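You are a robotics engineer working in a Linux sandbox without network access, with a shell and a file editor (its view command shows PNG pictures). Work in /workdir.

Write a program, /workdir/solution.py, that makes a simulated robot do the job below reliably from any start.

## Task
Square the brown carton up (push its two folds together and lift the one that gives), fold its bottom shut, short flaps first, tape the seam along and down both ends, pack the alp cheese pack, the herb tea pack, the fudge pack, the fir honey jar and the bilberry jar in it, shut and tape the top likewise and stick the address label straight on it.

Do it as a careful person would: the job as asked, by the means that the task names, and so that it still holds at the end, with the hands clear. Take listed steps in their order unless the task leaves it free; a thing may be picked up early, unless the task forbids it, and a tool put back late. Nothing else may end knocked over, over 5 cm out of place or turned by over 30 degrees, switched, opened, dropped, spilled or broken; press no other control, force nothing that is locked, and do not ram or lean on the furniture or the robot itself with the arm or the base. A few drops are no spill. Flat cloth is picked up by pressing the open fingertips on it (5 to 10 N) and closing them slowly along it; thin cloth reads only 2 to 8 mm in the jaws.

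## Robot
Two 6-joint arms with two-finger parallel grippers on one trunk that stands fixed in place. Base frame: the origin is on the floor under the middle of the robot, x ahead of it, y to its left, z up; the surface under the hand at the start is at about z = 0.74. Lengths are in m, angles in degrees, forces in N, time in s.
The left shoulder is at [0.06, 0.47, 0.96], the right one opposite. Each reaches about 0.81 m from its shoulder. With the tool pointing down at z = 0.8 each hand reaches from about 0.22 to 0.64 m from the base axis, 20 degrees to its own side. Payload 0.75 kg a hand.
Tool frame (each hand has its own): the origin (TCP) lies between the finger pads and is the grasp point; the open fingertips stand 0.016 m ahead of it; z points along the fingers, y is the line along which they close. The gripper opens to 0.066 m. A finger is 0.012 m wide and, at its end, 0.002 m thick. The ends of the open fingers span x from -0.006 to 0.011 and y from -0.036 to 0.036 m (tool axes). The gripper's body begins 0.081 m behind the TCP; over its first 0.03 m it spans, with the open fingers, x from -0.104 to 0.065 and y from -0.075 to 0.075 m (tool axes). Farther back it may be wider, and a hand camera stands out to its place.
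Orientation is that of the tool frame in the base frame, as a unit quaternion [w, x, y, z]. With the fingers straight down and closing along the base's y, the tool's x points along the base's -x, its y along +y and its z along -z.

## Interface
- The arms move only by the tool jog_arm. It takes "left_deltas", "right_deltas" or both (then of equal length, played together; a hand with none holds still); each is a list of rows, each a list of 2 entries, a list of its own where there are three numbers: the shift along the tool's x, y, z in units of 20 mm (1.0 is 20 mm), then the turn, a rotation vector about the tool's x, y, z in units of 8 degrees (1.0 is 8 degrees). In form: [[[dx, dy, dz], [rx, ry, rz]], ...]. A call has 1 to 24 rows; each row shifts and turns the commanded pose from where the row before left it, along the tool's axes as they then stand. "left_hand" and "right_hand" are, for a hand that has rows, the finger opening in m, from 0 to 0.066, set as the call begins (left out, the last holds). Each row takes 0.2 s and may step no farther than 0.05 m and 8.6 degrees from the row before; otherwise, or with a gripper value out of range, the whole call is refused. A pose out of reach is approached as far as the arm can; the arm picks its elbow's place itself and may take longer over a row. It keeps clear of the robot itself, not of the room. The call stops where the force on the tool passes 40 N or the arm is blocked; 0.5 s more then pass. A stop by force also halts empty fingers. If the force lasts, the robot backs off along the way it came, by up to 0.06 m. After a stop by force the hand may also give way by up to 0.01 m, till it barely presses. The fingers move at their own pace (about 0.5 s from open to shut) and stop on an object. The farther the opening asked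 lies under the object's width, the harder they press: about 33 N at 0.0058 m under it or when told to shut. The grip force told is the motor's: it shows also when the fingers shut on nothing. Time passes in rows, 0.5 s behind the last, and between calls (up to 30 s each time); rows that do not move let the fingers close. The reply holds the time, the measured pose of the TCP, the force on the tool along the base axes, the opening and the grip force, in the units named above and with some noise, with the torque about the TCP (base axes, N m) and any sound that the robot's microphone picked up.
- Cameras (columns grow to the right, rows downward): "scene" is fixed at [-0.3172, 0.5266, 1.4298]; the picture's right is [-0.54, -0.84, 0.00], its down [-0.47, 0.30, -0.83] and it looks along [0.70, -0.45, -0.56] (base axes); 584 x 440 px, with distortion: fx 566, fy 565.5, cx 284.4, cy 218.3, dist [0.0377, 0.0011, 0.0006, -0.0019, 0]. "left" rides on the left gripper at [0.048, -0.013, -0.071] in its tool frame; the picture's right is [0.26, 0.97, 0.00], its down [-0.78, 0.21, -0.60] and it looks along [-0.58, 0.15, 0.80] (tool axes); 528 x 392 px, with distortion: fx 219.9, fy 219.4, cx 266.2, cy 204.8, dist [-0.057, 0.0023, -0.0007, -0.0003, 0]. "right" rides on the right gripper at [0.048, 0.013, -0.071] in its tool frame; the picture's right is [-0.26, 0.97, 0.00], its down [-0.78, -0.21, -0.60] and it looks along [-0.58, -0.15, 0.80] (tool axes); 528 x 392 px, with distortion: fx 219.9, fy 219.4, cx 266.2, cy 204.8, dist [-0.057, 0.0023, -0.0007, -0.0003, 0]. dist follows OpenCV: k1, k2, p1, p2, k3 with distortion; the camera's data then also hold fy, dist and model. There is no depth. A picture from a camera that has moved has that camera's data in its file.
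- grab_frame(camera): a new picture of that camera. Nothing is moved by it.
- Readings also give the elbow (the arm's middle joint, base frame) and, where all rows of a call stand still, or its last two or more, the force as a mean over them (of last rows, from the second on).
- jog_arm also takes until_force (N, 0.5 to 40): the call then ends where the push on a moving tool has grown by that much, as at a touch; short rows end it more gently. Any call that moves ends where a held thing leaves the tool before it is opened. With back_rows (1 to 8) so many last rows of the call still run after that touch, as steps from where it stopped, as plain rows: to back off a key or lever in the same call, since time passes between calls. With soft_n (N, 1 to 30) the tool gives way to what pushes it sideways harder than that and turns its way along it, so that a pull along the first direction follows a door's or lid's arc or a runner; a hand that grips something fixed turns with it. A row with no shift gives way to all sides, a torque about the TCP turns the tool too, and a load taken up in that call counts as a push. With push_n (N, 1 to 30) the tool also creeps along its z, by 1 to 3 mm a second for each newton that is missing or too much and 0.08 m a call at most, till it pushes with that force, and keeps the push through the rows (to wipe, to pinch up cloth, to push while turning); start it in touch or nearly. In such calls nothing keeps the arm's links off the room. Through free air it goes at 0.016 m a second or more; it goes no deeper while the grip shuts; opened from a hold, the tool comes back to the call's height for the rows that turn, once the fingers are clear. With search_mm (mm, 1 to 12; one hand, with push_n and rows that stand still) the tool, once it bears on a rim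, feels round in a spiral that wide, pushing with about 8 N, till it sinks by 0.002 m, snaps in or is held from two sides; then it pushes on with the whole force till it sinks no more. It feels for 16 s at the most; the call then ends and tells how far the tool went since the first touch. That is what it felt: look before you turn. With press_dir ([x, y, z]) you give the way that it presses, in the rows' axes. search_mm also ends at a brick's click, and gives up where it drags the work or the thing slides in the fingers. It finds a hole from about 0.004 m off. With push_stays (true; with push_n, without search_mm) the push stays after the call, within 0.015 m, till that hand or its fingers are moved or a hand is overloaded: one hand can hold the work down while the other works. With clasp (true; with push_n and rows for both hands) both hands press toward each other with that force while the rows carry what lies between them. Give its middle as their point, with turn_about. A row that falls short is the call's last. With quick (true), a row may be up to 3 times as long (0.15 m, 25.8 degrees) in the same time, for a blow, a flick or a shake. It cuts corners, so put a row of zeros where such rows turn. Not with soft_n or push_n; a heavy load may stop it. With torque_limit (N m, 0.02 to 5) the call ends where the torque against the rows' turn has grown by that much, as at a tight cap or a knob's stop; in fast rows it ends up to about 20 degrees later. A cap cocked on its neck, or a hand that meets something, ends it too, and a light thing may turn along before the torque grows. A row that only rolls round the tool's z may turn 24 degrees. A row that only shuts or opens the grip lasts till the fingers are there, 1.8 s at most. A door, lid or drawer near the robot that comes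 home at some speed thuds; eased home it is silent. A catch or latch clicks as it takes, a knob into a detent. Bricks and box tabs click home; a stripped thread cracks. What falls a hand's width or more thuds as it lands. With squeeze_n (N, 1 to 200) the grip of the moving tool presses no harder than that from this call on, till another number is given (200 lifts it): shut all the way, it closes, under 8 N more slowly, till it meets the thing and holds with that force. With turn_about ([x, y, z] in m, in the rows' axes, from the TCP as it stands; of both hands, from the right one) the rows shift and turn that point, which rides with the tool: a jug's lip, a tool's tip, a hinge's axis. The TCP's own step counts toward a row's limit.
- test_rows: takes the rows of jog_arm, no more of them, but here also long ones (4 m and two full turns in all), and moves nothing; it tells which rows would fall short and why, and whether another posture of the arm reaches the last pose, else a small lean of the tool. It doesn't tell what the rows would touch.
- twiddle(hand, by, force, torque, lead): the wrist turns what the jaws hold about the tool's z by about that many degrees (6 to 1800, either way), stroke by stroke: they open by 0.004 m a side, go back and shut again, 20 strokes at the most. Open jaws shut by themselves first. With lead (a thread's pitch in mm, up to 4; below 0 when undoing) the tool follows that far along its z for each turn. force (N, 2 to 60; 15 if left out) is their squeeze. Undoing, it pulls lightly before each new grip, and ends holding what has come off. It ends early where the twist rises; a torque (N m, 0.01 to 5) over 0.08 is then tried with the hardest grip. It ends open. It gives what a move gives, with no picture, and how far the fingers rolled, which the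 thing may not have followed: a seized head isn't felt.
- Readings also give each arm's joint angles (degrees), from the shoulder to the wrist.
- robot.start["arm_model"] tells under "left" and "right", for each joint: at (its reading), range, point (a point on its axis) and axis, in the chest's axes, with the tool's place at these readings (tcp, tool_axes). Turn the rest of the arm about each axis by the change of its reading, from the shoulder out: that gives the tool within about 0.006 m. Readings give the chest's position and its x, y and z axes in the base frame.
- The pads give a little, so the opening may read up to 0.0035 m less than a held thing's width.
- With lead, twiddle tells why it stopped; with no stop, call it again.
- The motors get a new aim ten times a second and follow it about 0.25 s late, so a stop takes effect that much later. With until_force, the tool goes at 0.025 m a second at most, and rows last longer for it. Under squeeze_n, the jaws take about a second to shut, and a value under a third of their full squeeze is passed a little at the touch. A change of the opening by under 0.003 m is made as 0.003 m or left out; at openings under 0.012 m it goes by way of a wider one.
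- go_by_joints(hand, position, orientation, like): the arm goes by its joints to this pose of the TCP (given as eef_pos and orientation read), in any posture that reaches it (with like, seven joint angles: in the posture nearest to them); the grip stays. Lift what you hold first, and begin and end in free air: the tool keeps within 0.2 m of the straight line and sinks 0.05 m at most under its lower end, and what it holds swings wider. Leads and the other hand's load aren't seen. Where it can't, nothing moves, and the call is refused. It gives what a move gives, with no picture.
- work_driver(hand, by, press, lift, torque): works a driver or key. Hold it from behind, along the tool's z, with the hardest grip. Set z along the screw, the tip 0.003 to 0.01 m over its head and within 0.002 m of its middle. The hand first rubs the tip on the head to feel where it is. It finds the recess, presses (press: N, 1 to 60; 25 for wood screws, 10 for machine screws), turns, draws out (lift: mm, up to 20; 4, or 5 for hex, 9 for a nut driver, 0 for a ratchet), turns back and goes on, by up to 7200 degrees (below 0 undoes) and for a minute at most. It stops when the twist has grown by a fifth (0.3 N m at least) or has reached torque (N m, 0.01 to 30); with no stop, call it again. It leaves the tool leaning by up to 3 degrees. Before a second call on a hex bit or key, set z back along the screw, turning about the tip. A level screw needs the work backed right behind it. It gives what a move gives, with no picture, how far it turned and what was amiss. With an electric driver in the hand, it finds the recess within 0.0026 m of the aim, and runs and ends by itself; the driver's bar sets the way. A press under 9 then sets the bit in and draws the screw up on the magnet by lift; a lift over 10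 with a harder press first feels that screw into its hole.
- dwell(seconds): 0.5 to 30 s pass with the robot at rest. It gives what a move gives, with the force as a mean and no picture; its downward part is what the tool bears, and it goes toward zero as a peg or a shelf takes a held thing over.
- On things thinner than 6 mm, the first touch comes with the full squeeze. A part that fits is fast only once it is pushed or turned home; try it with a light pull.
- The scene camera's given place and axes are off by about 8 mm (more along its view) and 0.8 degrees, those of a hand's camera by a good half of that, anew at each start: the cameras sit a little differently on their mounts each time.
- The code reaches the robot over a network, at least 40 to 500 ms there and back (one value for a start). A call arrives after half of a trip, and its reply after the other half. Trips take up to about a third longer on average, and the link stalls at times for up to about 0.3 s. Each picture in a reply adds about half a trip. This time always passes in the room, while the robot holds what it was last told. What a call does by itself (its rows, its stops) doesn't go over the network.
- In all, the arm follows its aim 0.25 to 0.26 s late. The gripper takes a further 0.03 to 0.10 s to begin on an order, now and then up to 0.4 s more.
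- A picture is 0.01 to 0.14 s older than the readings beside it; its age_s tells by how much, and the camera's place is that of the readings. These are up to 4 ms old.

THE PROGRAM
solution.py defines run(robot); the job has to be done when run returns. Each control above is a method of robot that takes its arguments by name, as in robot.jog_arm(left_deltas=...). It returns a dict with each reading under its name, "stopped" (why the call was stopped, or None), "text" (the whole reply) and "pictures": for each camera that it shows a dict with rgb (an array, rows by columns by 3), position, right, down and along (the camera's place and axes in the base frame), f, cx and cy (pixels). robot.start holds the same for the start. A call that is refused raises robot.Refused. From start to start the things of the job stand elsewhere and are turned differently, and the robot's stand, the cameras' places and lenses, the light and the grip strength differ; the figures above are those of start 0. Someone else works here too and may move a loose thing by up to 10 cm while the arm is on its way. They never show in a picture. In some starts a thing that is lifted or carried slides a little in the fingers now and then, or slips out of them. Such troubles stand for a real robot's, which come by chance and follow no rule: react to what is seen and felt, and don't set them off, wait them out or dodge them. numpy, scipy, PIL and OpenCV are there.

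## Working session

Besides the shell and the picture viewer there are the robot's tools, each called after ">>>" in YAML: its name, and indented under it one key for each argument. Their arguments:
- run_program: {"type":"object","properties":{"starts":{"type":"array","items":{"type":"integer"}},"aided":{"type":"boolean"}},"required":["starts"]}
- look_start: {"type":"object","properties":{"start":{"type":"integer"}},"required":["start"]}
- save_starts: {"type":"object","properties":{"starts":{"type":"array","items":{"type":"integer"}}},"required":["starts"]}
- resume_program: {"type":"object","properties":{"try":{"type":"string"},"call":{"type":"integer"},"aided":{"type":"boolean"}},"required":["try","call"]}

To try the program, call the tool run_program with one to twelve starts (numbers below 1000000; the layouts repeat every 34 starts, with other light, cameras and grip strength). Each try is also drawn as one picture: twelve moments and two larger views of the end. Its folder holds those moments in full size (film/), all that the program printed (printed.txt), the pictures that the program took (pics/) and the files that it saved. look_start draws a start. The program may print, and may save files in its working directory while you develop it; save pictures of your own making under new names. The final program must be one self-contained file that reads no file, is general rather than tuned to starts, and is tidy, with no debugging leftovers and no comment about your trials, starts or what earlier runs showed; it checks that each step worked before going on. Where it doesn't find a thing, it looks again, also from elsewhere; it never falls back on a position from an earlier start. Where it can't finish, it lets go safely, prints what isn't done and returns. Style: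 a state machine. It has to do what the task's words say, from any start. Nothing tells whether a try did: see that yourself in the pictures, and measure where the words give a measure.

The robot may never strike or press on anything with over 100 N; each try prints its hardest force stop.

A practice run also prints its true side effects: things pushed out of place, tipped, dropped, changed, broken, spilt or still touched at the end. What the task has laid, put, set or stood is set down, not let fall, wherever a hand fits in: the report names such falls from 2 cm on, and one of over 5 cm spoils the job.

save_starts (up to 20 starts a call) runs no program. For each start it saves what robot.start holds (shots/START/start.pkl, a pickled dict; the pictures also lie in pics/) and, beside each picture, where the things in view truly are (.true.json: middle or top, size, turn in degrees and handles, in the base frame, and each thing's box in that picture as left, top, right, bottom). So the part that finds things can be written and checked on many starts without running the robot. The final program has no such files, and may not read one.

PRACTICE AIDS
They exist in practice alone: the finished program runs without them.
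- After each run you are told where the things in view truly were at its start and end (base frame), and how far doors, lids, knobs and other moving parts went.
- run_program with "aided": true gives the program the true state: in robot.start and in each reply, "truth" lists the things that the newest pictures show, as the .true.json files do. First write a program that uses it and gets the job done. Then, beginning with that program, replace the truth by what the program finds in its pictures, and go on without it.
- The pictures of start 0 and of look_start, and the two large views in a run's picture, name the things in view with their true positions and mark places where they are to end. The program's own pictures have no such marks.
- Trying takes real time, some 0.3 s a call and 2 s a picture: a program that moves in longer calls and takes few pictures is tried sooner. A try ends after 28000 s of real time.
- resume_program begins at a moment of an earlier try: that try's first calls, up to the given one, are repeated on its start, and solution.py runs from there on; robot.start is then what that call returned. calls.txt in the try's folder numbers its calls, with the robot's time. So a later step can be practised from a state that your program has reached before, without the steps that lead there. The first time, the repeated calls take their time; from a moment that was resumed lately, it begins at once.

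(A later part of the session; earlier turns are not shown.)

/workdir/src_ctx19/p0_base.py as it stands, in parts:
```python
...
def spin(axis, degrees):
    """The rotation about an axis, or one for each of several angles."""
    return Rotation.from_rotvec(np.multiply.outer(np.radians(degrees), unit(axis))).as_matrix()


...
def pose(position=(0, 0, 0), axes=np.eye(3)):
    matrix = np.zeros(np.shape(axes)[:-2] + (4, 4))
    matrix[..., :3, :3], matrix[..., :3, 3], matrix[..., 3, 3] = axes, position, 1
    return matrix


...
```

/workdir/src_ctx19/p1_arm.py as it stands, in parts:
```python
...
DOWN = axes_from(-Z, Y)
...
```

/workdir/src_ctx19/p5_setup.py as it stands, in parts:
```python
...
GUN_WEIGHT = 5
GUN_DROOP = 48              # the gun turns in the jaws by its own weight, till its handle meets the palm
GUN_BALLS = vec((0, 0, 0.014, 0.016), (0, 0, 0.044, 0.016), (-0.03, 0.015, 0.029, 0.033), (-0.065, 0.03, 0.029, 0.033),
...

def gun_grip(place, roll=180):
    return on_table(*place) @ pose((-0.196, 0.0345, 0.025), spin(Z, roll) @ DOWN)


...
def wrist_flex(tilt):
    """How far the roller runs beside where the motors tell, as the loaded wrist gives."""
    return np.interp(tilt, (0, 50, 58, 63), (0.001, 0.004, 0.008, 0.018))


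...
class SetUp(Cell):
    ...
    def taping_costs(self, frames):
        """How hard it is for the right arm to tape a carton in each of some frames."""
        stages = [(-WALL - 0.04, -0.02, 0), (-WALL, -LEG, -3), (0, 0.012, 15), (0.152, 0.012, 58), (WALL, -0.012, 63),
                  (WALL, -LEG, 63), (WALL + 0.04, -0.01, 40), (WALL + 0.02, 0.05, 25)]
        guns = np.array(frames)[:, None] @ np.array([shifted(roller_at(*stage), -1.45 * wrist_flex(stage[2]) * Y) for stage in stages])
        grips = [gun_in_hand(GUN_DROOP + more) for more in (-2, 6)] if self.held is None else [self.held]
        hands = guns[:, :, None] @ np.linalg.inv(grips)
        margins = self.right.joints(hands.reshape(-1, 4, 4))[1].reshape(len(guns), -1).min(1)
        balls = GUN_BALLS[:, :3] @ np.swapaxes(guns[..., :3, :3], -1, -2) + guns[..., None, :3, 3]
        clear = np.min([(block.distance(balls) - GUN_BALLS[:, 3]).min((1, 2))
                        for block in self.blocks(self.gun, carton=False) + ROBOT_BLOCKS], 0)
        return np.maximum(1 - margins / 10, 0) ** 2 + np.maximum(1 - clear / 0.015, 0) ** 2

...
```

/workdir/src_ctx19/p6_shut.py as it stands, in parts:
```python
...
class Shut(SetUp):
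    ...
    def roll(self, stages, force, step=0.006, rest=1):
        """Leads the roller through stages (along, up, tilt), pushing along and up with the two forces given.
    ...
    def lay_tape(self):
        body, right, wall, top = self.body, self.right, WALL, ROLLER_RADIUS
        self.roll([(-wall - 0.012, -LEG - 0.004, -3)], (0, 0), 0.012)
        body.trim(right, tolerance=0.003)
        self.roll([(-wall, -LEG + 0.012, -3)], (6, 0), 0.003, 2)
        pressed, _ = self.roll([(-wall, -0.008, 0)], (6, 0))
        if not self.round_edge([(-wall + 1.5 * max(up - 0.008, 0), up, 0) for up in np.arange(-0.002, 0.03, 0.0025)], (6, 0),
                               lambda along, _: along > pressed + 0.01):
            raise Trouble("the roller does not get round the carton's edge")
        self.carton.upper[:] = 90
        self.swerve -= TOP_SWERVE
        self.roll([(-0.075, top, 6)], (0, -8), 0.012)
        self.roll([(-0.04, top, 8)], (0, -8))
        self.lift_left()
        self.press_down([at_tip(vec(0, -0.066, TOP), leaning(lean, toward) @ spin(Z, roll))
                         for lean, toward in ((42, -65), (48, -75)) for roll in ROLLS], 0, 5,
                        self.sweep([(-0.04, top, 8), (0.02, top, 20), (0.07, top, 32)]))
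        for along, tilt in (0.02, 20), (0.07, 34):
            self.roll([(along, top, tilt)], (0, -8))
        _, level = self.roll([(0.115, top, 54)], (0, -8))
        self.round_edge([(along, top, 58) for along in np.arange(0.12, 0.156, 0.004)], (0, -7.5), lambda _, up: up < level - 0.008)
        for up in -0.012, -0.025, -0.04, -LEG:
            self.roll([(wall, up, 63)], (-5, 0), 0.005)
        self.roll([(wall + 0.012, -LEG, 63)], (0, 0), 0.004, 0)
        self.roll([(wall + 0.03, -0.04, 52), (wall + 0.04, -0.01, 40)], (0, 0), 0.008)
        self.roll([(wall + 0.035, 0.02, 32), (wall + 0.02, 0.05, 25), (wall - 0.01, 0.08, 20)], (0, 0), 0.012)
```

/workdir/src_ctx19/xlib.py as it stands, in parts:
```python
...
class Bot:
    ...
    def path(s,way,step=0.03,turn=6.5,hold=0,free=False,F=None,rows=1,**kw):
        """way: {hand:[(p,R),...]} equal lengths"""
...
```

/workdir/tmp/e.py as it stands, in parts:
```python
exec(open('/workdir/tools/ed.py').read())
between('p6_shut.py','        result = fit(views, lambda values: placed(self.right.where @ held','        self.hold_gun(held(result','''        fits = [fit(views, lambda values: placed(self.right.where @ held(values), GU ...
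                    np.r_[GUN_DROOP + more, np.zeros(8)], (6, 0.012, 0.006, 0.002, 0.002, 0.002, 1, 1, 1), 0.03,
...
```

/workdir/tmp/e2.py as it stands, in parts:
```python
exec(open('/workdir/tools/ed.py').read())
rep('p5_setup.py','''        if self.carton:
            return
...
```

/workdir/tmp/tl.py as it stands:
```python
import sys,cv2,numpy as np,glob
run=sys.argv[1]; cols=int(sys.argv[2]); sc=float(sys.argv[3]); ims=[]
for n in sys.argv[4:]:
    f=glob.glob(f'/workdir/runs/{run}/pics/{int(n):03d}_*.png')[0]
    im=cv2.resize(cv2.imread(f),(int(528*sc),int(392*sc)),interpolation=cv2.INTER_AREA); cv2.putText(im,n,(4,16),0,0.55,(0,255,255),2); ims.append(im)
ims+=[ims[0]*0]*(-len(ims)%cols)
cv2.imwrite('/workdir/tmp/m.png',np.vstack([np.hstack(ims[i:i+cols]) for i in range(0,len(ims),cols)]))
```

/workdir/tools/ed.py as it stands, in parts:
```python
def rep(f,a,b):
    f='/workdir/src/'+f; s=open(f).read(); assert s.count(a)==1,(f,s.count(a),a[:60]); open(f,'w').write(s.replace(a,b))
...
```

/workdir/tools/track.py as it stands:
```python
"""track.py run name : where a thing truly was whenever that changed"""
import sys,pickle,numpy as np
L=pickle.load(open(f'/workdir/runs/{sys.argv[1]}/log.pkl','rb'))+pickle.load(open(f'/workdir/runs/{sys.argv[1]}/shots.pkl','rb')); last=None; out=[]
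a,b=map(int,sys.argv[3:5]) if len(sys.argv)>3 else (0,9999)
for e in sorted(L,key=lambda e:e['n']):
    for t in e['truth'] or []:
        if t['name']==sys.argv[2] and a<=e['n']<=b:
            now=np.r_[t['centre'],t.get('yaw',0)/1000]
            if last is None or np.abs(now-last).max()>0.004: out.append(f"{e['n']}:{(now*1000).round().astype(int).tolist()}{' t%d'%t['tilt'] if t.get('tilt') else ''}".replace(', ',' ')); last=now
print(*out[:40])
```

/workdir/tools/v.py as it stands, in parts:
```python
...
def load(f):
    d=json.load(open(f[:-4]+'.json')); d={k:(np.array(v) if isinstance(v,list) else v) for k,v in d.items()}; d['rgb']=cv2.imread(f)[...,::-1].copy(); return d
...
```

>>> resume_program:
  try: "079_start52"
  call: 594
  aided: true

```text
start 52: the program ran to its end; ended at 2408 s after 759 calls; force stops 0; side effects: none; picture: runs/086_start52/film.png
truly, at the start (base frame, m): brown carton middle [0.406, 0.202, 0.742], turned -105.0 degrees; alp cheese pack middle [0.287, 0.506, 0.761], turned -31.0 degrees; brown carton inside top [0.358, 0.215, 0.828], turned -105.0 degrees; herb tea pack middle [0.595, 0.359, 0.762], turned 116.0 degrees; fudge pack middle [0.412, 0.472, 0.756], turned 167.0 degrees; fir honey jar middle [0.423, 0.58, 0.764], turned -157.0 degrees; bilberry jar middle [0.568, 0.466, 0.764], turned -91.0 degrees; address label middle [0.41, -0.445, 0.815], turned -85.0 degrees; brown carton back wall middle [0.361, 0.038, 0.752], turned to 178.0 degrees (shut 90.0, open 0.0); brown carton back bottom flap middle [0.266, 0.065, 0.752], turned to 0.0 degrees (shut 90.0, open 0.0); brown carton back top flap middle [0.456, 0.012, 0.752], turned to 0.0 degrees (shut 90.0, open 0.0); brown carton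 right bottom flap middle [0.26, 0.03, 0.745], turned to -0.0 degrees (shut 90.0, open 0.0); brown carton front bottom flap middle [0.311, 0.228, 0.742], turned to 0.0 degrees (shut 90.0, open 0.0); brown carton front top flap middle [0.501, 0.176, 0.742], turned to 0.0 degrees (shut 90.0, open 0.0); brown carton left wall middle [0.416, 0.236, 0.749], turned to 2.0 degrees (shut 90.0, open 0.0); brown carton left bottom flap middle [0.324, 0.261, 0.749], turned to 0.0 degrees (shut 90.0, open 0.0)
truly, at the end (base frame, m): brown carton middle [0.41, 0.049, 0.797], turned -22.0 degrees; address label middle [0.41, -0.445, 0.815], turned -85.0 degrees; brown carton front top flap middle [0.394, 0.009, 0.853], turned to 90.2 degrees (shut 90.0, open 0.0); brown carton left top flap middle [0.304, -0.001, 0.849], turned to 90.0 degrees (shut 90.0, open 0.0); brown carton right top flap middle [0.45, -0.06, 0.849], turned to 90.0 degrees (shut 90.0, open 0.0); brown carton back top flap middle [0.36, -0.071, 0.853], turned to 90.2 degrees (shut 90.0, open 0.0); red tape gun middle [0.527, -0.276, 0.769], turned 1.0 degrees; brown carton left wall middle [0.264, 0.015, 0.797], turned to 90.1 degrees (shut 90.0, open 0.0); brown carton right wall middle [0.49, -0.077, 0.797], turned to 90.1 degrees (shut 90.0, open 0.0); brown carton back wall middle [0.344, -0.111, 0.797], turned to 89.9 degrees (shut 90.0, open 0.0); label feeder middle [0.436, -0.443, 0.777], turned -85.0 degrees; leaflet middle [0.739, 0.056, 0.873], turned -92.0 degrees
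truly, parts that move: brown carton back wall turns from 90 (shut) to 0 (open) degrees: 178 at the start, 89.8 to 178 on the way, 89.9 at the end; brown carton back bottom flap turns from 90 (shut) to 0 (open) degrees: 0 at the start, 0 to 90 on the way, 90 at the end; brown carton back top flap turns from 90 (shut) to 0 (open) degrees: 0 at the start, 0 to 90.3 on the way, 90.2 at the end; brown carton right bottom flap turns from 90 (shut) to 0 (open) degrees: -0 at the start, -0 to 89.7 on the way, 89.7 at the end; brown carton front bottom flap turns from 90 (shut) to 0 (open) degrees: 0 at the start, 0 to 0 on the way, 0 at the end; brown carton front top flap turns from 90 (shut) to 0 (open) degrees: 0 at the start, 0 to 90.3 on the way, 90.2 at the end; brown carton left wall turns from 90 (shut) to 0 (open) degrees: 2 at the start, 2 to 90.2 on the way, 90.1 at the end; brown carton left bottom flap turns from 90 (shut) to 0 (open) degrees: 0 at the start, 0 to 89.7 on the way, 89.7 at the end
```

```bash
cd /workdir; python3 tmp/t8.py $(ls runs | tail -2)
```

```text
085_start108

 flat     725 dr 48 5 -3   |   3/0    6/0  z-6  |  19/4 rz-16  15/4    15/4 r  14/4  z-53 | after   0 box 5 -2 1
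 back     834 dr 48 5 -4   |  -1/1    6/1  z-7  |  20/2 rz-12  20/3    22/4    22/4  z-49 | after   1 box 1 0 0
 soft     927 dr 48 6 -2   |  -3/-0   2/0  z-6  |   1/2 rz-8   -2/2 r  -3/1    -4/1 rz-50 | after  -4 box 0 0 0
 high    1016 dr 53 6 0    |  -6/-1  -1/0  z-13 |  -5/1 rz-16  -8/0 r  -9/1 r  -9/0 rz-55 | after -11 box 1 0 0
 flat    1114 dr 48 5 -5   |   3/0   10/1  z-9  |  18/2 rz-10  24/4    30/6    30/7  z-51 | after   0 box 1 -1 0
 back    1205 dr 46 7 -7   |  -2/-0   6/1  z-7  |  31/10rz-9   41/13   45/14   45/14 z-44 | after  30 box 4 -2 2
 soft    1314 dr 48 6 -5   |   1/-0   4/1  z-9  |   7/4 rz-9   16/7 r  15/7    17/7 rz-50 | after   0 box 1 0 0
 high    1403 dr 51 5 -4   |  -4/0    0/1  z-12 |  -6/1 rz-16  -6/1 r  -7/1 r  -9/1 rz-55 | after  -8 box 2 0 0
086_start52

 flat     633 dr 50 2 -1   |  -1/-1   8/2  z-16 |   9/1 rz-14  11/1 r   9/1 r   9/1 rz-56 | after  -9 box 0 0 0
 back     730 dr 46 8 -2   |  -7/-1   6/1  z-11 |  22/5 rz-14  21/6    22/8    21/8  z-51 | after  11 box 7 -2 2
 soft     836 dr 37 8 -1   |  -7/-4  -1/-3 z-23 |  13/3 rz-11  21/5 r  23/6    23/6  z-48 | after  34 box 1 0 0
 high     933 dr 54 5 0    |  -7/-1  -2/-0 z-11 |  -4/1 rz-13  -6/1 r  -8/1 r  -9/1  z-54 | after -12 box 0 0 0
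 flat    1023 dr 46 8 -5   |   0/-1   7/1  z-11 |  23/6 rz-8   28/8    30/9    34/10 z-44 | after  24 box 3 -2 1
 back    1112 dr 45 9 -1   |  -7/-1   6/1  z-10 |  16/2 rz-12  18/3 r  20/3    21/4  z-49 | after  10 box 2 -1 1
 soft    1199 dr 43 8 -1   |  -2/-0   5/2  z-15 |   3/3 rz-11   2/3 r  -1/2    -1/3 rz-50 | after   6 box 0 0 0
 high    1284 dr 49 8 -1   |  -7/-1   1/1  z-13 |  -4/1 rz-13  -3/2 r  -7/1    -5/2 rz-52 | after -12 box 0 0 0
```

```bash
cd /workdir && python3 - <<'E'
exec(open('/workdir/tools/ed.py').read())
rep('p5_setup.py','pose((-0.196, 0.0345, 0.025), spin(Z, roll) @ DOWN)','pose((-0.196, 0.0345, 0.03), spin(Z, roll) @ DOWN)')
rep('p5_setup.py','GUN_DROOP = 48  ','GUN_DROOP = 51  ')
rep('p5_setup.py','(0.001, 0.004, 0.008, 0.018))','(0.001, 0.004, 0.008, 0.016))')
rep('p5_setup.py','''def gun_grip(place, roll=180):
''','''def gun_grip(place, roll=180):
    """The hand round the lying tape gun's handle. In a deeper grip the gun would swing aside when it is pressed on."""
''')
rep('p5_setup.py','GUN_DROOP + more) for more in (-2, 6)]','GUN_DROOP + more) for more in (-4, 4)]')
rep('p6_shut.py','self.roll([(wall, up, 63)], (-5, 0), 0.005)','self.roll([(wall, up, 63)], (-4.5, 0), 0.005)')
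E
sed -n 136,238p src/p5_setup.py; bash tools/pr.sh 082_start107 570 612 zzz 200; python3 tools/calls.py 082_start107 583 588 right | cut -c1-200
```

```text
    """The steps that turn the flat carton into a box that stands with its bottom up."""

    gun_home = None         # the tape gun where it belongs
    gun_slipped = False     # whether it has fallen from the hand since it was last seen
    upright = False         # whether the carton has been turned over onto its taped bottom

    def squaring_cost(self, arm, place, blocks):
        way, options, gap = fold_ways(on_table(*place))[self.arms.index(arm)]
        return self.rate(arm, [way(*option) for option in options], blocks, gap=gap)[0].min()

    def squaring_place(self):
        """The nearest place for the flat carton at which it can be squared, once the tape gun is out of the way."""
        raised = vec(*itertools.product((-STANDING, STANDING), (-0.19, 0.23), (0.09,)))
        blocks, but_gun = self.blocks(carton=False), self.blocks(self.gun, carton=False)
        moves = vec(*itertools.product(np.arange(-6, 15, 2) / 100, np.arange(-4, 5) / 100, range(-32, 33, 8)))
        best, least, wanted = self.flat, np.inf, min(room(flat_outline(self.flat), blocks) - 0.002, 0.004)
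        goal = self.work_place()

        def standing_cost(place):
            frames = standing_up(squared(on_table(*place)), goal)
            costs = self.rate(self.left, [carrying(frames, *grip) for grip in FLAP_GRIPS], [], gap=0.04)[0]
            return np.min(3 * costs + [grip_dislike(*grip) for grip in FLAP_GRIPS])

        for move in sorted(moves, key=effort):
            place = self.flat + move
            corners = carry(on_table(*place), raised)
            if effort(move) > least:
                break
            if (corners[:, 0].min() > PLATE + 0.012 and place[0] > self.edge + 0.06 and abs(place[2]) < 32
                    and room(corners, self.fixed) > 0.005
                    and all(room(flat_outline(self.flat + share * move), but_gun) > wanted for share in (1, 0.5))):
                cost = (effort(move) + 30 * max(wanted - room(flat_outline(place), blocks), 0)
                        + sum(self.squaring_cost(arm, place, but_gun) for arm in self.arms) + standing_cost(place))
                if cost < least:
                    best, least = place, cost
        return best

    def gun_place(self, hindrance=lambda gun: 0):
        """The nearest place for the tape gun at which it can be taken for taping and is not much in the way."""
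        others, (frames, costs) = self.blocks(self.gun), self.work_places()
        outlines, turning = footprints(frames), vec((max(0.37, self.edge + 0.08), -0.01, TABLE + 0.005))
        moves = vec(*itertools.product(np.arange(-8, 9, 2) / 100, np.arange(-8, 9) / 100, range(-40, 41, 8)))
        best, least = self.gun.place, np.inf
        for move in sorted(moves, key=effort):
            if effort(move) > least:
                break
            gun = self.gun.moved(move)
            foot = placed(gun.frame, GUN)[:, 0] * (1, 1, 0) + (TABLE + 0.005) * Z
            if not self.in_reach(gun) or move.any() and (
                    room(np.vstack([foot, carry(gun.frame, [0.015 * X])]), others) < 0.012
                    or foot[:, 0].min() < max(PLATE + 0.01, self.edge - 0.03)):
                continue
            cost = effort(move) + 25 * max(0.16 - room(turning, gun.blocks), 0)
            if cost < least:
                cost += hindrance(gun) + 2 * np.min(costs + crowding(outlines, gun_room(gun)))
            if cost < least:
                best, least = gun.place, cost
        return best

    def in_reach(self, gun):
        """Whether the wrist turns far enough to take the tape gun as it is held for taping."""
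        q, margin = self.right.joints(gun_grip(gun.place))
        return margin > 3 and q[5] < 0

    def homes(self):
        """The tape gun at places close enough to where it belongs, each with a cost."""
        others = self.blocks(self.gun, carton=False)
        for move in vec(*itertools.product((0, 0.014), (0, -0.012, -0.024, 0.012), range(-24, 25, 4))):
            gun = self.gun_home.moved(move)
            if room(carry(gun.frame, [0.015 * X, ROLL + 0.055 * Y]) * (1, 1, 0) + TABLE * Z, others) > 0.01 or not move.any():
                yield gun, 0.4 * np.sum((move / (0.024, 0.024, 24)) ** 2)

    def find_gun(self):
        """Looks at the tape gun. Where somebody else has moved it, its home moves along."""
        last = self.gun.block.frame[:2, 3]
        self.find_thing(self.gun, 0.26, self.right)
        moved = self.gun.block.frame[:2, 3] - last
        if np.linalg.norm(moved) > 0.035 and not self.gun_slipped:
            self.gun_home = self.gun_home.moved(vec(*moved, 0))
        self.gun_slipped = False

    def shift_gun(self, place):
        if (place != self.gun.place).any():
            self.take_gun(0)
            self.body.move({self.right: gun_grip(place, 0)}, step=0.008, turn=2.5)
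            self.gun.place = place
            self.leave_gun()

    def take_gun(self, roll):
        gun = self.gun
        self.approach({self.right: gun_grip(gun.place, roll)}, {self.right: 0.055}, {self.right: 0.09 * Z},
                      lambda: self.confirm_thing(gun))
        self.body.grip(self.right, 0, squeeze_n=200)
        if not self.holds_gun():
            raise Trouble("the tape gun's handle is not in the hand")

    def holds_gun(self):
        return 0.013 < self.body.opening(self.right) < 0.027

    def leave_gun(self):
        self.body.grip(self.right, 0.055)
        self.body.move({self.right: shifted(self.right.target, 0.09 * Z)})
        self.find_thing(self.gun, 0.26, self.right)
575 box [0.357 -0.032 0.798] az 156 sh 92 [87 52 91 51] sup 0.91 | true [0.349 -0.031 0.797] az 156 up 1.00 bT51 bW92 fT50 lT88 lW88 rT88 rW88
575 flaps [86.756 53 91.412 50 ]
575 box [0.357 -0.032 0.798] az 156 sh 92 [87 52 91 51] sup 0.91 | true [0.349 -0.031 0.797] az 156 up 1.00 bT51 bW92 fT50 lT88 lW88 rT88 rW88
575 place_for_taping
579 box [0.357 -0.032 0.798] az 156 sh 91 [89 52 89 52] sup 0.93 | true [0.349 -0.031 0.797] az 156 up 1.00 bT51 bW92 fT50 lT88 lW88 rB90 rT88 rW88
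579 box [0.357 -0.031 0.798] az 156 sh 91 [90 93 90 92] sup 0.81 | true [0.349 -0.031 0.797] az 156 up 1.00 bT51 bW92 fT50 lT88 lW88 rB90 rT88 rW88
579 place costs 0.56 0.05
579 fetch_gun
582 thing tape gun [0.579 -0.308 7.247] ([0.418, -0.273, 0.769], 7.0)
586 confirm tape gun [0 0.001] 0.58 414
While trying to take up the tape gun: the arm stopped: stopped in row 9 (right hand): the force on the tool passed its limit at 40 N (the readings are from after the stop); the commanded pose is now t
587 TROUBLE [('fetch_gun', 2067), ('take_gun', 1605), ('approach', 1379)]
591 fetch_gun
594 thing tape gun [0.58 -0.305 7.732] ([0.418, -0.273, 0.769], 7.0)
598 confirm tape gun [-0 0.001] 0.6 401
While trying to take up the tape gun: the arm stopped: stopped in row 10 (right hand): the force on the tool passed its limit at 41 N (the readings are from after the stop); the commanded pose is now 
599 TROUBLE [('fetch_gun', 2067), ('take_gun', 1605), ('approach', 1379)]
603 fetch_gun
606 thing tape gun [0.58 -0.305 7.819] ([0.418, -0.273, 0.769], 7.0)
610 confirm tape gun [0 0.001] 0.59 398
583 998 r [ 0.374 -0.299  0.855] F[1 2 2] g55 ([0.383, 0.049, 0.797], -24.0, 90) bT51 bW92 fT50 lT88 lW88 rB90 rT88 rW88  
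587 1001 r [ 0.377 -0.293  0.779] F[-1  2  6] g54 ([0.383, 0.049, 0.797], -24.0, 90) bB90 bT51 bW92 fT50 lT88 lW88 rB90 rT88 rW88 stopped in row 9 (right hand): the force on the tool passed its limit 
588 1003 r [ 0.377 -0.292  0.779] F[1 2 0] g55 ([0.383, 0.049, 0.797], -24.0, 90) bB90 bT51 bW92 fT50 lT88 lW88 rB90 rT88 rW88  
```

```bash
cd /workdir && cat src/p4_cell.py
```

```text
# ---------------------------------------------------------------- the workplace

# Joint angles from which either hand's camera looks over its half of the table.
SURVEY = vec((90, 14, 128, -104, 63, -80), (81, -3, 118, -69, 50, -117), (73, 2, 128, -50, 52, 11),
             (70, 0, 114, -16, 56, 21), (15, 0, 106, 6, 97, 0), (11, 2, 107, -22, 80, -89),
             (25, 38, 62, 15, 105, -79), (38, 29, 54, 31, 87, 115), (14, 25, 84, 57, 78, 101),
             (8, 25, 107, 83, 65, 94), (0, 19, 83, 33, 86, 72))
UNSEEN = [Block.spanning((-1, -1, 0), (1, 1, 0.85)), Block.spanning((0.57, -0.35, 0), (1, 0.35, 0.95)),
          Block.spanning((0.63, -0.35, 0), (1, 0.35, 1.07))]
RESTING = vec(15, -15, 110, 0, 85, 15)


class Cell:
    """The robot and what it knows about the things on its table."""

    def __init__(self, robot):
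        self.robot = robot
        self.body = Body(robot)
        self.left, self.right = self.arms = self.body.arms
        self.cameras = {name: Camera(name, arm) for name, arm in
                        (("left", self.left), ("right", self.right), ("scene", None))}
        self.fields = {arm: View(self.cameras[arm.name], robot.start["pictures"][arm.name], [arm], [OPEN]) for arm in self.arms}
        self.goods, self.gun, self.label = goods(), tape_gun(), address_label()
        self.loose = []             # the things that stand on the table
        self.fixed = UNSEEN
        self.edge = self.flat = self.carton = None
        self.attempt = 0            # how often the step in hand has failed
        self.held = None            # the tape gun's frame in that of the right hand, while that holds it

    def blocks(self, *but, carton=True):
        """What the arms have to keep clear of."""
        things = [block for thing in self.loose if thing not in but for block in thing.blocks]
        if carton and self.carton:
            things += self.carton.blocks
        elif carton and self.flat is not None:
            things.append(Block.spanning((-0.142, -0.205, 0), (0.142, 0.205, 0.013), on_table(*self.flat)))
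        return self.fixed + things

    def hiders(self, sought=None):
        """What may stand between a camera and a thing, or else the carton."""
        shapes = [placed(thing.frame, cuboid(thing.low, thing.high) if thing is self.label else thing.shape)
                  for thing in self.loose if thing is not sought]
        if self.held is not None and sought is not self.gun:
            shapes.append(placed(self.right.where @ self.held, GUN))
        if sought and self.carton:
            shapes.append(self.carton.shape)
        return np.concatenate(shapes) if shapes else ()

    def travel(self, goals, gaps=None):
        self.body.travel(goals, self.blocks(), gaps)

    def snap(self, *names):
        gaps = [self.body.opening(arm) for arm in self.arms]
        return [View(self.cameras[name], self.robot.grab_frame(camera=name)["pictures"][name], self.arms, gaps)
                for name in names]

    def rate(self, arm, ways, blocks, gap=None, touching=True, other=None):
        """For ways (lists of tool poses): a cost that grows as reach or room run short, and their joint angles."""
        ways = np.asarray(ways)
        q, margins = arm.joints(ways.reshape(-1, 4, 4))
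        q, margins = q.reshape(len(ways), -1, 6), margins.reshape(len(ways), -1).min(1)
        swing = np.abs(np.diff(q, axis=1, prepend=q[:, :1])).max((1, 2))
        fine = (margins > 0) & (swing < 60)
        room = np.full(len(ways), -1.0)
        if fine.any():
            room[fine] = arm.clearance(q[fine].reshape(-1, 6), blocks, other, gap, touching).reshape(fine.sum(), -1).min(1)
        costs = np.maximum(1 - margins / 12, 0) ** 2 + 2 * np.maximum(1 - room / 0.016, 0) ** 2
        for posture in arm.shunned:
            costs += 2 * np.maximum(1 - np.linalg.norm((q - posture) * JOINT_LEVER, axis=-1).min(1) / 0.08, 0)
        return np.where(fine & (room > -0.004), costs, np.inf), q

    def ranked(self, arm, way, options, blocks, dislike=lambda *option: 0, **conditions):
        """The options for which the arm can follow way(*option), the easiest first: cost, option, joint angles."""
        options = list(options)
        rated = zip(*self.rate(arm, [way(*option) for option in options], blocks, **conditions), options) if options else []
        ways = [(cost + dislike(*option) + 0.3 * np.linalg.norm((q[0] - arm.aim) * JOINT_LEVER), option, q)
                for cost, q, option in rated if np.isfinite(cost)]
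        ways = sorted((entry for entry in ways if np.isfinite(entry[0])), key=lambda entry: entry[0])
        if not ways:
            raise NoWay(f"the {arm.name} arm has no way to get there")
        return ways

    def choose(self, *arguments, **conditions):
        return self.ranked(*arguments, **conditions)[0][1]

    def choose_pair(self, lefts, rights, gaps, dislike=lambda left, right: 0):
        """Of the ranked options of both arms, the easiest two with which they keep clear of each other."""
        pairs = sorted(((a[0] + b[0] + dislike(a[1], b[1]), a, b) for a in lefts[:150] for b in rights[:300]),
                       key=lambda pair: pair[0])
        best, least = None, np.inf
        for cost, left, right in pairs[:4000]:
            if cost > least:
                break
            apart = self.left.apart(left[2], self.right.balls(right[2], gaps[1]), gaps[0]).min()
            cost += 3 * max(1 - apart / 0.03, 0) ** 2
            if apart > 0.005 and cost < least:
                best, least = {self.left: left[1], self.right: right[1]}, cost
        if not best:
            raise Trouble("the hands would be in each other's way")
        say(best.values(), round(least, 2))
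        return best

    def vantage(self, arm, point, distance, azimuths, elevations=(40, 50, 60), other=None, sights=()):
        """A tool pose from which the hand's camera sees a point, and as many further sights as it can."""
        field = self.fields[arm]

        def way(toward, elevation, roll, farther, nod):
            ray = -cos(elevation) * heading(toward) - sin(elevation) * Z
            sight = axes_from(vec(-nod, -0.26 * nod * arm.mirror, 0.97), Y)
            axes = axes_from(ray, heading(toward + 90)) @ spin(Z, roll) @ sight.T
            return [pose(point - distance * farther * ray - axes @ field.mount[:3, 3], axes)]

        def dislike(*option):
            shown = field.shows(within(way(*option)[0] @ field.mount, np.vstack([point, *sights])))
            return option[3] / 2 + 4 * np.mean(~shown)

        options = itertools.product(azimuths, elevations, range(0, 360, 45), (1, 1.2), (0.25, 0.42) if len(sights) else (0.25,))
        return way(*self.choose(arm, way, options, self.blocks(), dislike, gap=OPEN, touching=False, other=other))[0]

    def look(self, point, distance, azimuths, **options):
        """Pictures of a point from the scene camera and from the hands given, each from one of its azimuths."""
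        goals, other = {}, None
        for arm in self.arms:
            if arm not in azimuths:
                other = arm.balls(arm.aim)
        for arm, choices in azimuths.items():
            goals[arm] = self.vantage(arm, point, distance, choices, other=other, **options)
            other = arm.balls(arm.joints(goals[arm])[0], OPEN)
        self.travel(goals, {arm: OPEN for arm in goals})
        return self.snap(*(arm.name for arm in goals), "scene")

    def look_round(self, point, distance=0.33, **options):
        """Pictures of a point from either side. After trouble they are taken from elsewhere."""
        sides = vec(*((60, 80, 100, 120, 140), (110, 125, 140), (50, 65, 80, 95), (70, 90, 110, 130))[self.attempt])
        return self.look(point, distance + 0.012 * self.attempt,
                         {arm: -arm.mirror * sides for arm in self.arms if not len(arm.load)}, **options)

    def free_cells(self, thing, blocks, margin):
        """Where on the table a thing may be. The tape gun's place is that of its nose, which may lie close to anything."""
        free = GRID[..., 0] > self.edge
        for block in blocks * (thing is not self.gun):
            free &= block.distance(GRID + (TABLE + 0.007) * Z) > margin
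        return free

    def survey(self):
        """Looks over the whole table, learns the errors of arms and cameras, and finds everything."""
        views = []
        for k, q in enumerate(SURVEY + (0, 1, -1, 2)[self.attempt] * vec(4, 0, 0, 0, 0, 20)):
            self.travel({arm: q for arm in self.arms}, {arm: OPEN for arm in self.arms})
            views += self.snap("left", "right", *["scene"] * (k % 3 == 1))
        for camera in self.cameras.values():
            balance(camera, views)
        *guess, score = spot(views, "card", "card", FLAT, range(-50, 51, 5), 0.03)
        result = calibrate(views, list(self.cameras.values()), guess)
        if score < 0.3 or result.support < 0.4:
            raise Trouble("the flat carton was not found")
        for arm in self.arms:
            arm.aim = arm.read + arm.offsets
        self.flat, self.edge = result.values[:3], table_edge(views)
        leaflet = leaflet_block(views, self.flat[0] + 0.1)
        self.loose = []
        for thing in self.goods[::-1] + [self.gun, self.label]:
            free = self.free_cells(thing, [leaflet] + self.blocks()[len(self.fixed):], 0.012)
            side = np.sign(GRID[..., 1] - self.flat[1]) == (-1 if thing is self.gun or thing is self.label else 1)
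            if not (thing.find(views, free & side) or thing.find(views, free)):
                raise Trouble(f"the {thing.name} was not found")
            self.loose.append(thing)
        self.fixed = [leaflet]

    def find_lying(self):
        """Finds the carton as it lies on one of its walls, flat or opened by any angle."""
        centre = self.carton.frame[:3, 3] if self.carton else on_table(*self.flat)[:3, 3]
        views, best = self.look_round(centre, 0.36), 0.5
        for shear in ([self.carton.shear] if self.carton else []) + [0, 6, 20, 45, 70]:
            if shear:
                guess = Carton(lying((*centre[:2], self.flat[2]), shear), shear).sought(views)
                carton, result = guess.found(views, self.hiders(), 0.015, 6, 8, 1)
                carton, result = carton.found(views, self.hiders(), 0.008, 3, 4, 1)
                carton, flat = carton if carton.shear > 8 else None, flat_of(carton)
            else:
                *guess, _ = spot(views, "card", "card", FLAT, self.flat[2] + np.arange(-40, 41, 5), 0.03, near(centre, 0.25))
                result = fit(views, lambda values: placed(on_table(*values), FLAT), "card", guess, (0.02, 0.02, 5), 0.025,
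                             hiders=self.hiders())
                carton, flat = None, result.values
                say('flat', flat, round(result.support, 2))
            if result.support > best:
                best, self.carton, self.flat = result.support, carton, flat
            if best > 0.75:
                break
        if best == 0.5:
            raise Trouble("the carton was not found")

    def find_carton(self, views, shift=0.015, turn=6, shear=3, flaps=3, uppers=()):
        """Brings what is known of the opened carton up to date, given how far it may be off and how its flaps may stand."""
        guesses = [replace(self.carton, upper=upper) for upper in uppers] or [self.carton]
        fits = [guess.found(views, self.hiders(), shift, turn, shear, flaps) for guess in guesses]
        for wide in True, False:
            carton, result = max(fits, key=lambda pair: pair[1].support)
            if result.support < 0.75:
                fits.append((self.carton.sought(views) if wide else carton).found(views, self.hiders(), 0.015, 6, shear, flaps))
        carton, result = max(fits, key=lambda pair: pair[1].support)
        if result.support < 0.52:
            raise Trouble("the carton does not show where it should be")
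        self.carton = carton

    def likeliest(self, guesses):
        """Of some named guesses at how the carton stands, the one that a fresh look bears out best."""
        views = self.look_round(vec(*self.carton.frame[:2, 3], TABLE + 0.1), 0.4)
        fits = [(name, *guess.sought(views).found(views, self.hiders(), 0.015, 6, 8, 5)) for name, guess in guesses]
        name, carton, result = max(fits, key=lambda entry: entry[2].support)
        if result.support < 0.55:
            raise Trouble("the carton does not stand or lie in a way that can be worked with")
        return name, carton

    def inspect(self, shift=0.012, flaps=6, uppers=()):
        """Looks at the standing carton from both sides."""
        views = self.look_round(self.carton.frame[:3, 3] + 0.04 * Z, sights=self.carton.rims)
        self.find_carton(views, shift, 400 * shift, 4, flaps, uppers)
        return views

    def measure_flaps(self, *flaps):
        """Looks at the standing carton and seeks some of its flaps, which may have come to rest at any angle."""
        views = self.inspect(0.02, (5, 8, 5, 8))
        for flap in flaps:
            self.carton.upper[flap] = self.carton.flap_angle(views, flap, np.arange(-64, 75 if flap % 2 else 110, 3))
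        say('flaps', self.carton.upper)
        self.find_carton(views, 0.005, 2, 2, (0, 8, 0, 8))

    def confirm(self, name, shape, colour, thing=None):
        """Checks, from where the hands are, that a thing still is where it was seen."""
        result = fit(self.snap("left", "right", "scene"), lambda values: placed(pose((*values, 0)), shape), colour,
                     (0, 0), (0.003, 0.003), 0.012, hiders=self.hiders(thing))
        say('confirm', name, result.values, round(result.support, 2), result.marks)
        if result.marks > 20 and result.support < 0.3 - 0.08 * self.attempt:
            raise Trouble(f"the {name} has been moved")

    def find_thing(self, thing, distance=0.22, arm=None):
        """Takes a close look at a thing, and wider ones if it doesn't show plainly where it was."""
        arm = arm or (self.left if thing.place[1] > 0 else self.right)
        free = self.free_cells(thing, self.blocks(thing, carton=False) + (self.carton.blocks[:1] if self.carton else []), 0)

        def look(farther, sides, **options):
            centre = thing.block.frame[:3, 3]
            return self.look(centre, distance * farther, {arm: azimuth(arm.shoulder - centre) + vec(*sides)}, **options)

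        def shows(views, radius, least):
            return thing.find(views, free & near(thing.place, radius), self.hiders(thing), least)

        def shows_closely():
            return shows(look(1, (-40, 0, 40), elevations=(65, 80))[:1], 0.02, 0.95)

        if shows_closely():
            return
        views, last = [], thing.place
        for radius, farther, least in (0.14, 1.5, 0.8), (0.3 + 0.1 * self.attempt, 1.7, 0.55):
            views += look(farther, (-40, 0, 40), elevations=(65, 80))
            with suppress(NoWay):
                views += look(farther, (-100, 100))[:1]
            if shows(views, radius, least):
                if np.linalg.norm((thing.place - last)[:2]) > 0.02:
                    shows_closely()
                return
        raise Trouble(f"the {thing.name} was not found")

    def confirm_carton(self):
        self.confirm("carton", self.carton.shape if self.carton else placed(on_table(*self.flat), FLAT), "card")

    def confirm_thing(self, thing):
        self.confirm(thing.name, placed(thing.frame, thing.shape), thing.outline, thing)

    def approach(self, goals, gaps, backs, check=None, step=0.015):
        """Travels to points short of the goals by the given shifts, makes a last check, then goes straight in."""
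        def short_of(arm):
            poses = [shifted(goals[arm], share * backs[arm]) for share in (1, 0.75, 0.5)]
            return next((hand for hand in poses if arm.joints(hand)[1] > -2), poses[0])

        self.travel({arm: short_of(arm) for arm in goals}, gaps)
        if check:
            check()
        self.body.trim(*goals, tolerance=0.003)
        self.body.move({arm: [shifted(goal, short * unit(backs[arm])) for short in (0.012, 0.006, 0.002, 0)]
                        for arm, goal in goals.items()}, step=step)
```

```bash
cd /workdir && python3 - <<'E'
import cv2,glob,os,numpy as np
fs=sorted(glob.glob('/workdir/runs/082_start107/pics/*.png'),key=lambda f:int(os.path.basename(f).split('_')[0]))
import pickle
S=pickle.load(open('/workdir/runs/082_start107/shots.pkl','rb')); fs=[f for f in fs if not os.path.basename(f).startswith('000_')]; fs=fs[len(fs)-len(S):]
ims=[cv2.resize(cv2.imread(f),(440,327)) for f,e in zip(fs,S) if 580<=e['n']<=586 and e['cam']!='left' ][:4]
print([(e['n'],e['cam']) for e in S if 580<=e['n']<=586])
fs=sorted(glob.glob('/workdir/runs/081_start102/pics/*.png'),key=lambda f:int(os.path.basename(f).split('_')[0]))
print([os.path.basename(f)[:-4] for f in fs[-62:]])
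cv2.imwrite('/workdir/tmp/m.png',np.hstack(ims[:3]))
E
grep "fetch_gun\|thing tape\|thing address" runs/082_start107/printed.txt | head; python3 tools/track.py 082_start107 'label feeder' | tail -5
```

```text
[(581, 'right'), (582, 'scene'), (584, 'left'), (585, 'right'), (586, 'scene')]
['487_scene', '489_left', '490_right', '491_scene', '497_left', '498_scene', '500_left', '501_scene', '503_left', '504_scene', '506_left', '507_scene', '510_left', '511_scene', '513_left', '514_right', '515_scene', '521_left', '522_scene', '524_left', '525_scene', '527_left', '528_scene', '530_left', '531_scene', '534_left', '535_scene', '537_left', '538_scene', '540_left', '541_right', '542_scene', '548_left', '549_scene', '551_left', '552_scene', '555_left', '556_scene', '558_left', '559_scene', '561_left', '562_scene', '565_left', '566_scene', '568_left', '569_right', '570_scene', '582_left', '583_scene', '585_left', '586_scene', '588_left', '589_scene', '591_left', '592_scene', '595_left', '596_scene', '598_left', '599_scene', '601_left', '602_right', '603_scene']
[43 71s] thing tape gun [0.543 -0.283 5.149] ([0.382, -0.243, 0.769], 5.0)
[59 109s] thing tape gun [0.564 -0.309 5.523] ([0.402, -0.272, 0.769], 6.0)
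[192 336s] fetch_gun
[195 339s] thing tape gun [0.563 -0.308 6.059] ([0.402, -0.272, 0.769], 6.0)
[276 471s] thing tape gun [0.58 -0.306 7.53 ] ([0.418, -0.273, 0.769], 7.0)
[579 990s] fetch_gun
[582 994s] thing tape gun [0.579 -0.308 7.247] ([0.418, -0.273, 0.769], 7.0)
[587 1001s] TROUBLE [('fetch_gun', 2067), ('take_gun', 1605), ('approach', 1379)]
[591 1008s] fetch_gun
[594 1010s] thing tape gun [0.58 -0.305 7.732] ([0.418, -0.273, 0.769], 7.0)
16:[369 -400 777 -90] 273:[366 -404 777 -87]
```

View /workdir/tmp/m.png

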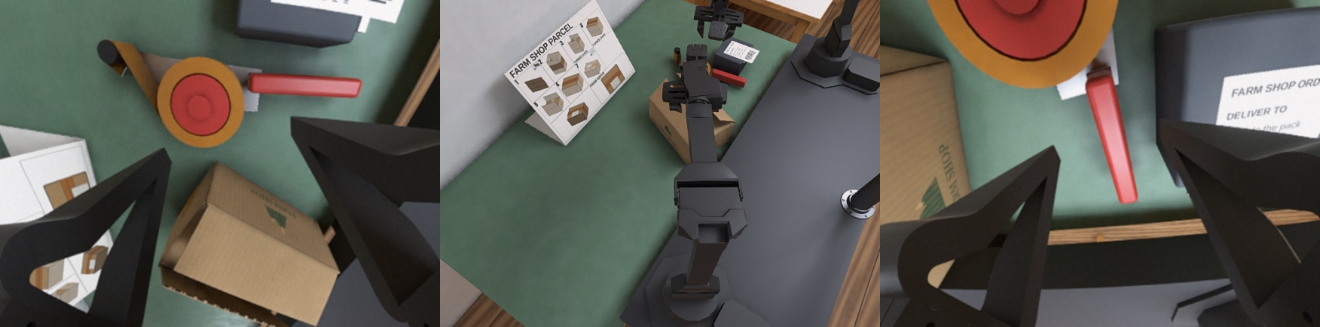

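```bash
cd /workdir && python3 tmp/tl.py 081_start102 4 0.66 497 500 503 506 510 513 515 524 527 530 534 540 561 565 568 570 582 591 595 601
```

```text
(no output)
```

View /workdir/tmp/m.png

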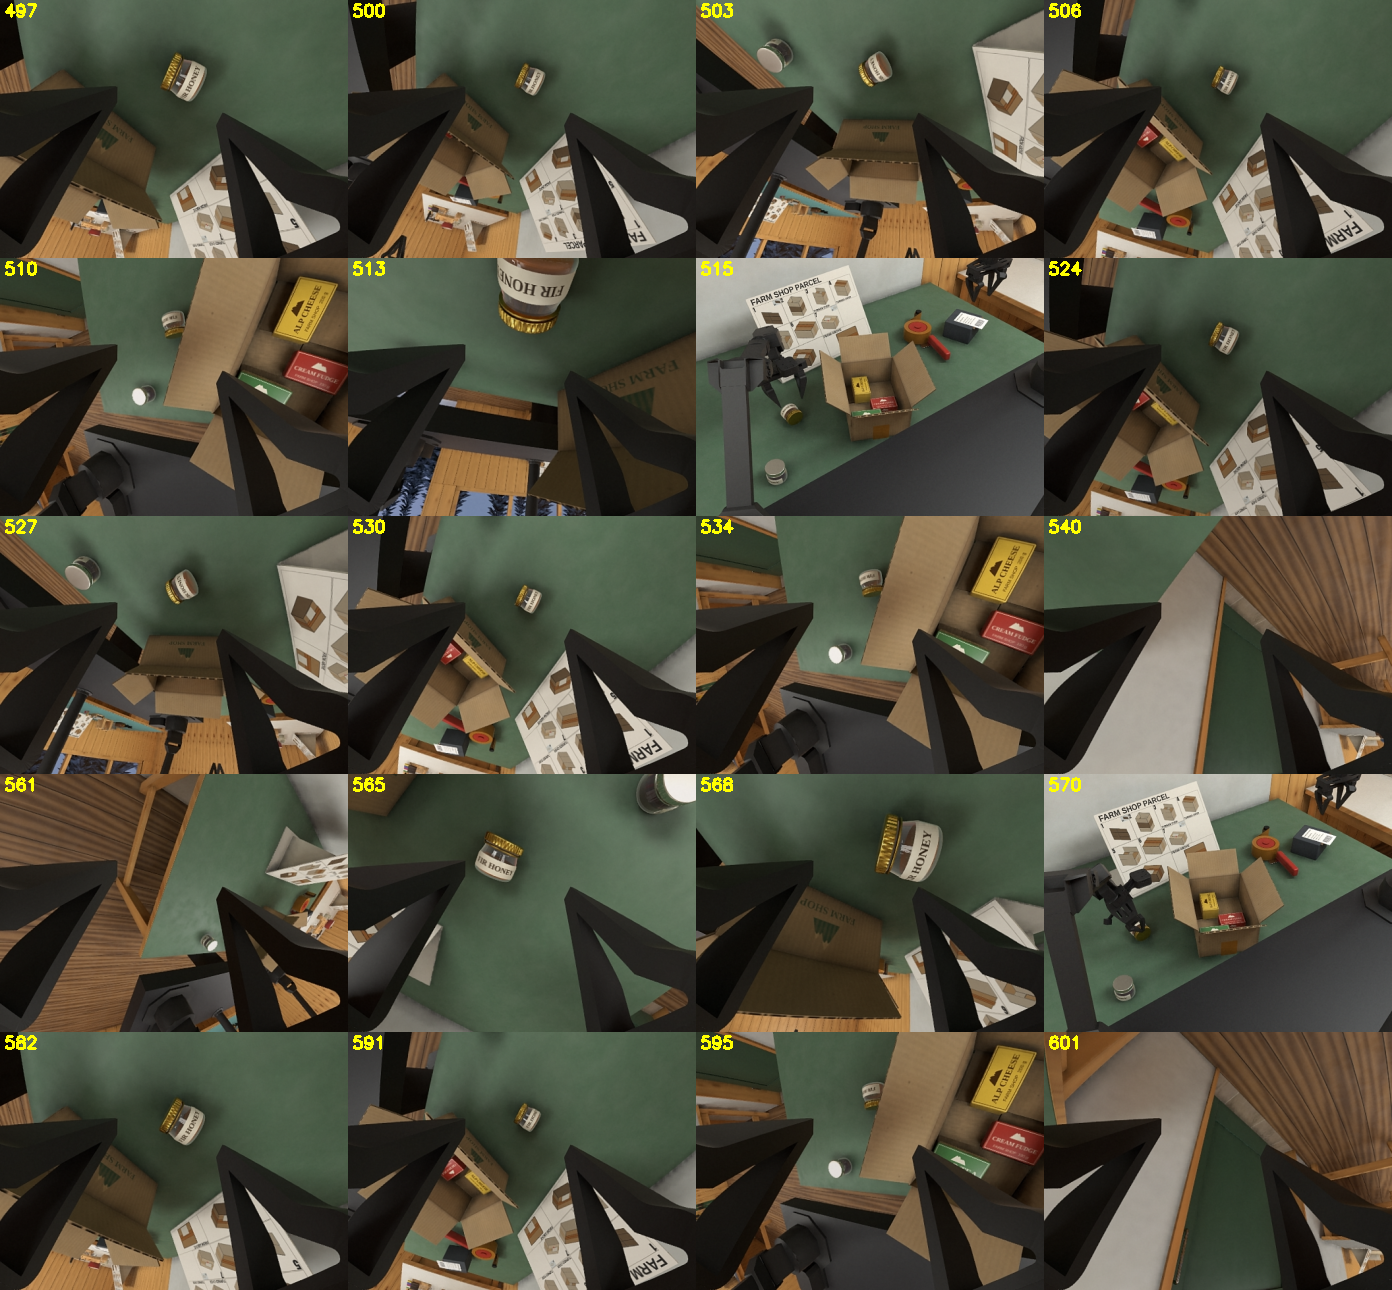

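```bash
cd /workdir && sed -n '/^class Thing/,/^def goods/p' src/p3_things.py; sed -n '/^def goods/,/^# The tape gun/p' src/p3_things.py;  sed -n '/^def spot/,/^def calibrate/p' src/p2_eye.py | head -120
```

```text
class Thing:
    """Something that stands on the table: how it looks, how big it is and where it was last seen."""
    name: str
    colour: str
    face: np.ndarray        # the level part of it that has this colour
    shape: np.ndarray
    low: np.ndarray         # two corners of a cuboid round it
    high: np.ndarray
    yaws: range
    outline: str = "anything"
    parts: tuple = ()       # smaller cuboids that fit it better
    squeeze: float = 15.0   # how hard it may be gripped
    place: np.ndarray = None

    @property
    def frame(self):
        return on_table(*self.place)

    @property
    def block(self):
        return Block.spanning(self.low, self.high, self.frame)

    @property
    def blocks(self):
        return [Block.spanning(low, high, self.frame) for low, high in self.parts] or [self.block]

    def moved(self, move):
        """The thing after a shift, and a turn about its middle."""
        swing = spin(Z, self.place[2]) - spin(Z, self.place[2] + move[2])
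        return replace(self, place=self.place + move + swing @ (self.low + self.high) / 2)

    def find(self, views, region, hiders=(), least=0.55):
        """Looks for the thing over some cells of the grid and keeps its place. Tells whether it showed well enough."""
        best = least
        for outline in dict.fromkeys((self.outline, self.colour)):
            cells = region
            for _ in range(3):
                *guess, score = spot(views, self.colour, outline, self.face, self.yaws, 0.015, cells)
                if score < 0.15:
                    break
                result = fit(views, lambda values: placed(on_table(*values), self.shape), self.outline, guess,
                             (0.015, 0.015, 15 if len(self.yaws) > 1 else 1e-3), 0.012, 0.005, hiders, creases=True)
                if result.support + score / 2 > best:
                    best, self.place = result.support + score / 2, result.values
                if best > 1.02:
                    return True
                cells = cells & ~near(vec(*guess), 0.04)
        return best > least


def pack(name, colour, length, width, height):
    low, high = vec(-length / 2, -width / 2, 0), vec(length / 2, width / 2, height)
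    return Thing(name, colour, plate(low, high), cuboid(low, high), low, high, range(-90, 90, 10), squeeze=5.5)


def jar(name, colour):
    return Thing(name, colour, disc(0, 0, 0.049, 0.025), cylinder(0.0255, 0.004, 0.049),
                 vec(-0.026, -0.026, 0), vec(0.026, 0.026, 0.049), range(1))


def goods():
def goods():
    return [pack("alp cheese pack", "yellow", 0.085, 0.052, 0.042), pack("herb tea pack", "green", 0.09, 0.05, 0.045),
            pack("fudge pack", "red", 0.08, 0.048, 0.032), jar("fir honey jar", "yellow"), jar("bilberry jar", "white")]


# The tape gun's frame has its origin on the side plate at the nose, z along the roller and x from the handle to the nose.
def spot(views, colour, outline, shape, yaws, border, region=EVERYWHERE):
    """Where a shape's footprint best covers a colour with none of it around: x, y, yaw and a score up to 1."""
    corners = shape[:, None, 0] + vec((0, 0), (1, 0), (1, 1), (0, 1)) @ shape[:, 1:]
    size = int((np.linalg.norm(corners[..., :2], axis=-1).max() + border) / CELL) + 1
    cells = cv2.dilate(np.uint8(region), np.ones((2 * size + 1,) * 2)) > 0
    tinted, solid = (plan_view(views, name, TABLE + shape[:, 0, 2].max(), cells) for name in (colour, outline))
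    like = np.minimum(cv2.dilate(tinted, np.ones((5, 5))), solid)
    best = np.zeros(4)
    for yaw in yaws:
        inside = np.zeros((2 * size + 1,) * 2, np.uint8)
        for face in (corners @ spin(Z, yaw).T)[..., 1::-1] / CELL + size:
            cv2.fillConvexPoly(inside, np.round(face).astype(np.int32), 1)
        around = cv2.dilate(inside, np.ones((3, 3)), iterations=int(border / CELL)) - inside
        kernel = (inside / inside.sum() - around / around.sum()).astype(np.float32)
        score = cv2.filter2D(like, -1, kernel, borderType=cv2.BORDER_CONSTANT) * region
        cell = np.unravel_index(score.argmax(), score.shape)
        if score[cell] > best[3]:
            best = vec(*GRID[cell][:2], yaw, score[cell])
    return best


def on_table(x, y, yaw):
    return pose((x, y, TABLE), spin(Z, yaw))
```

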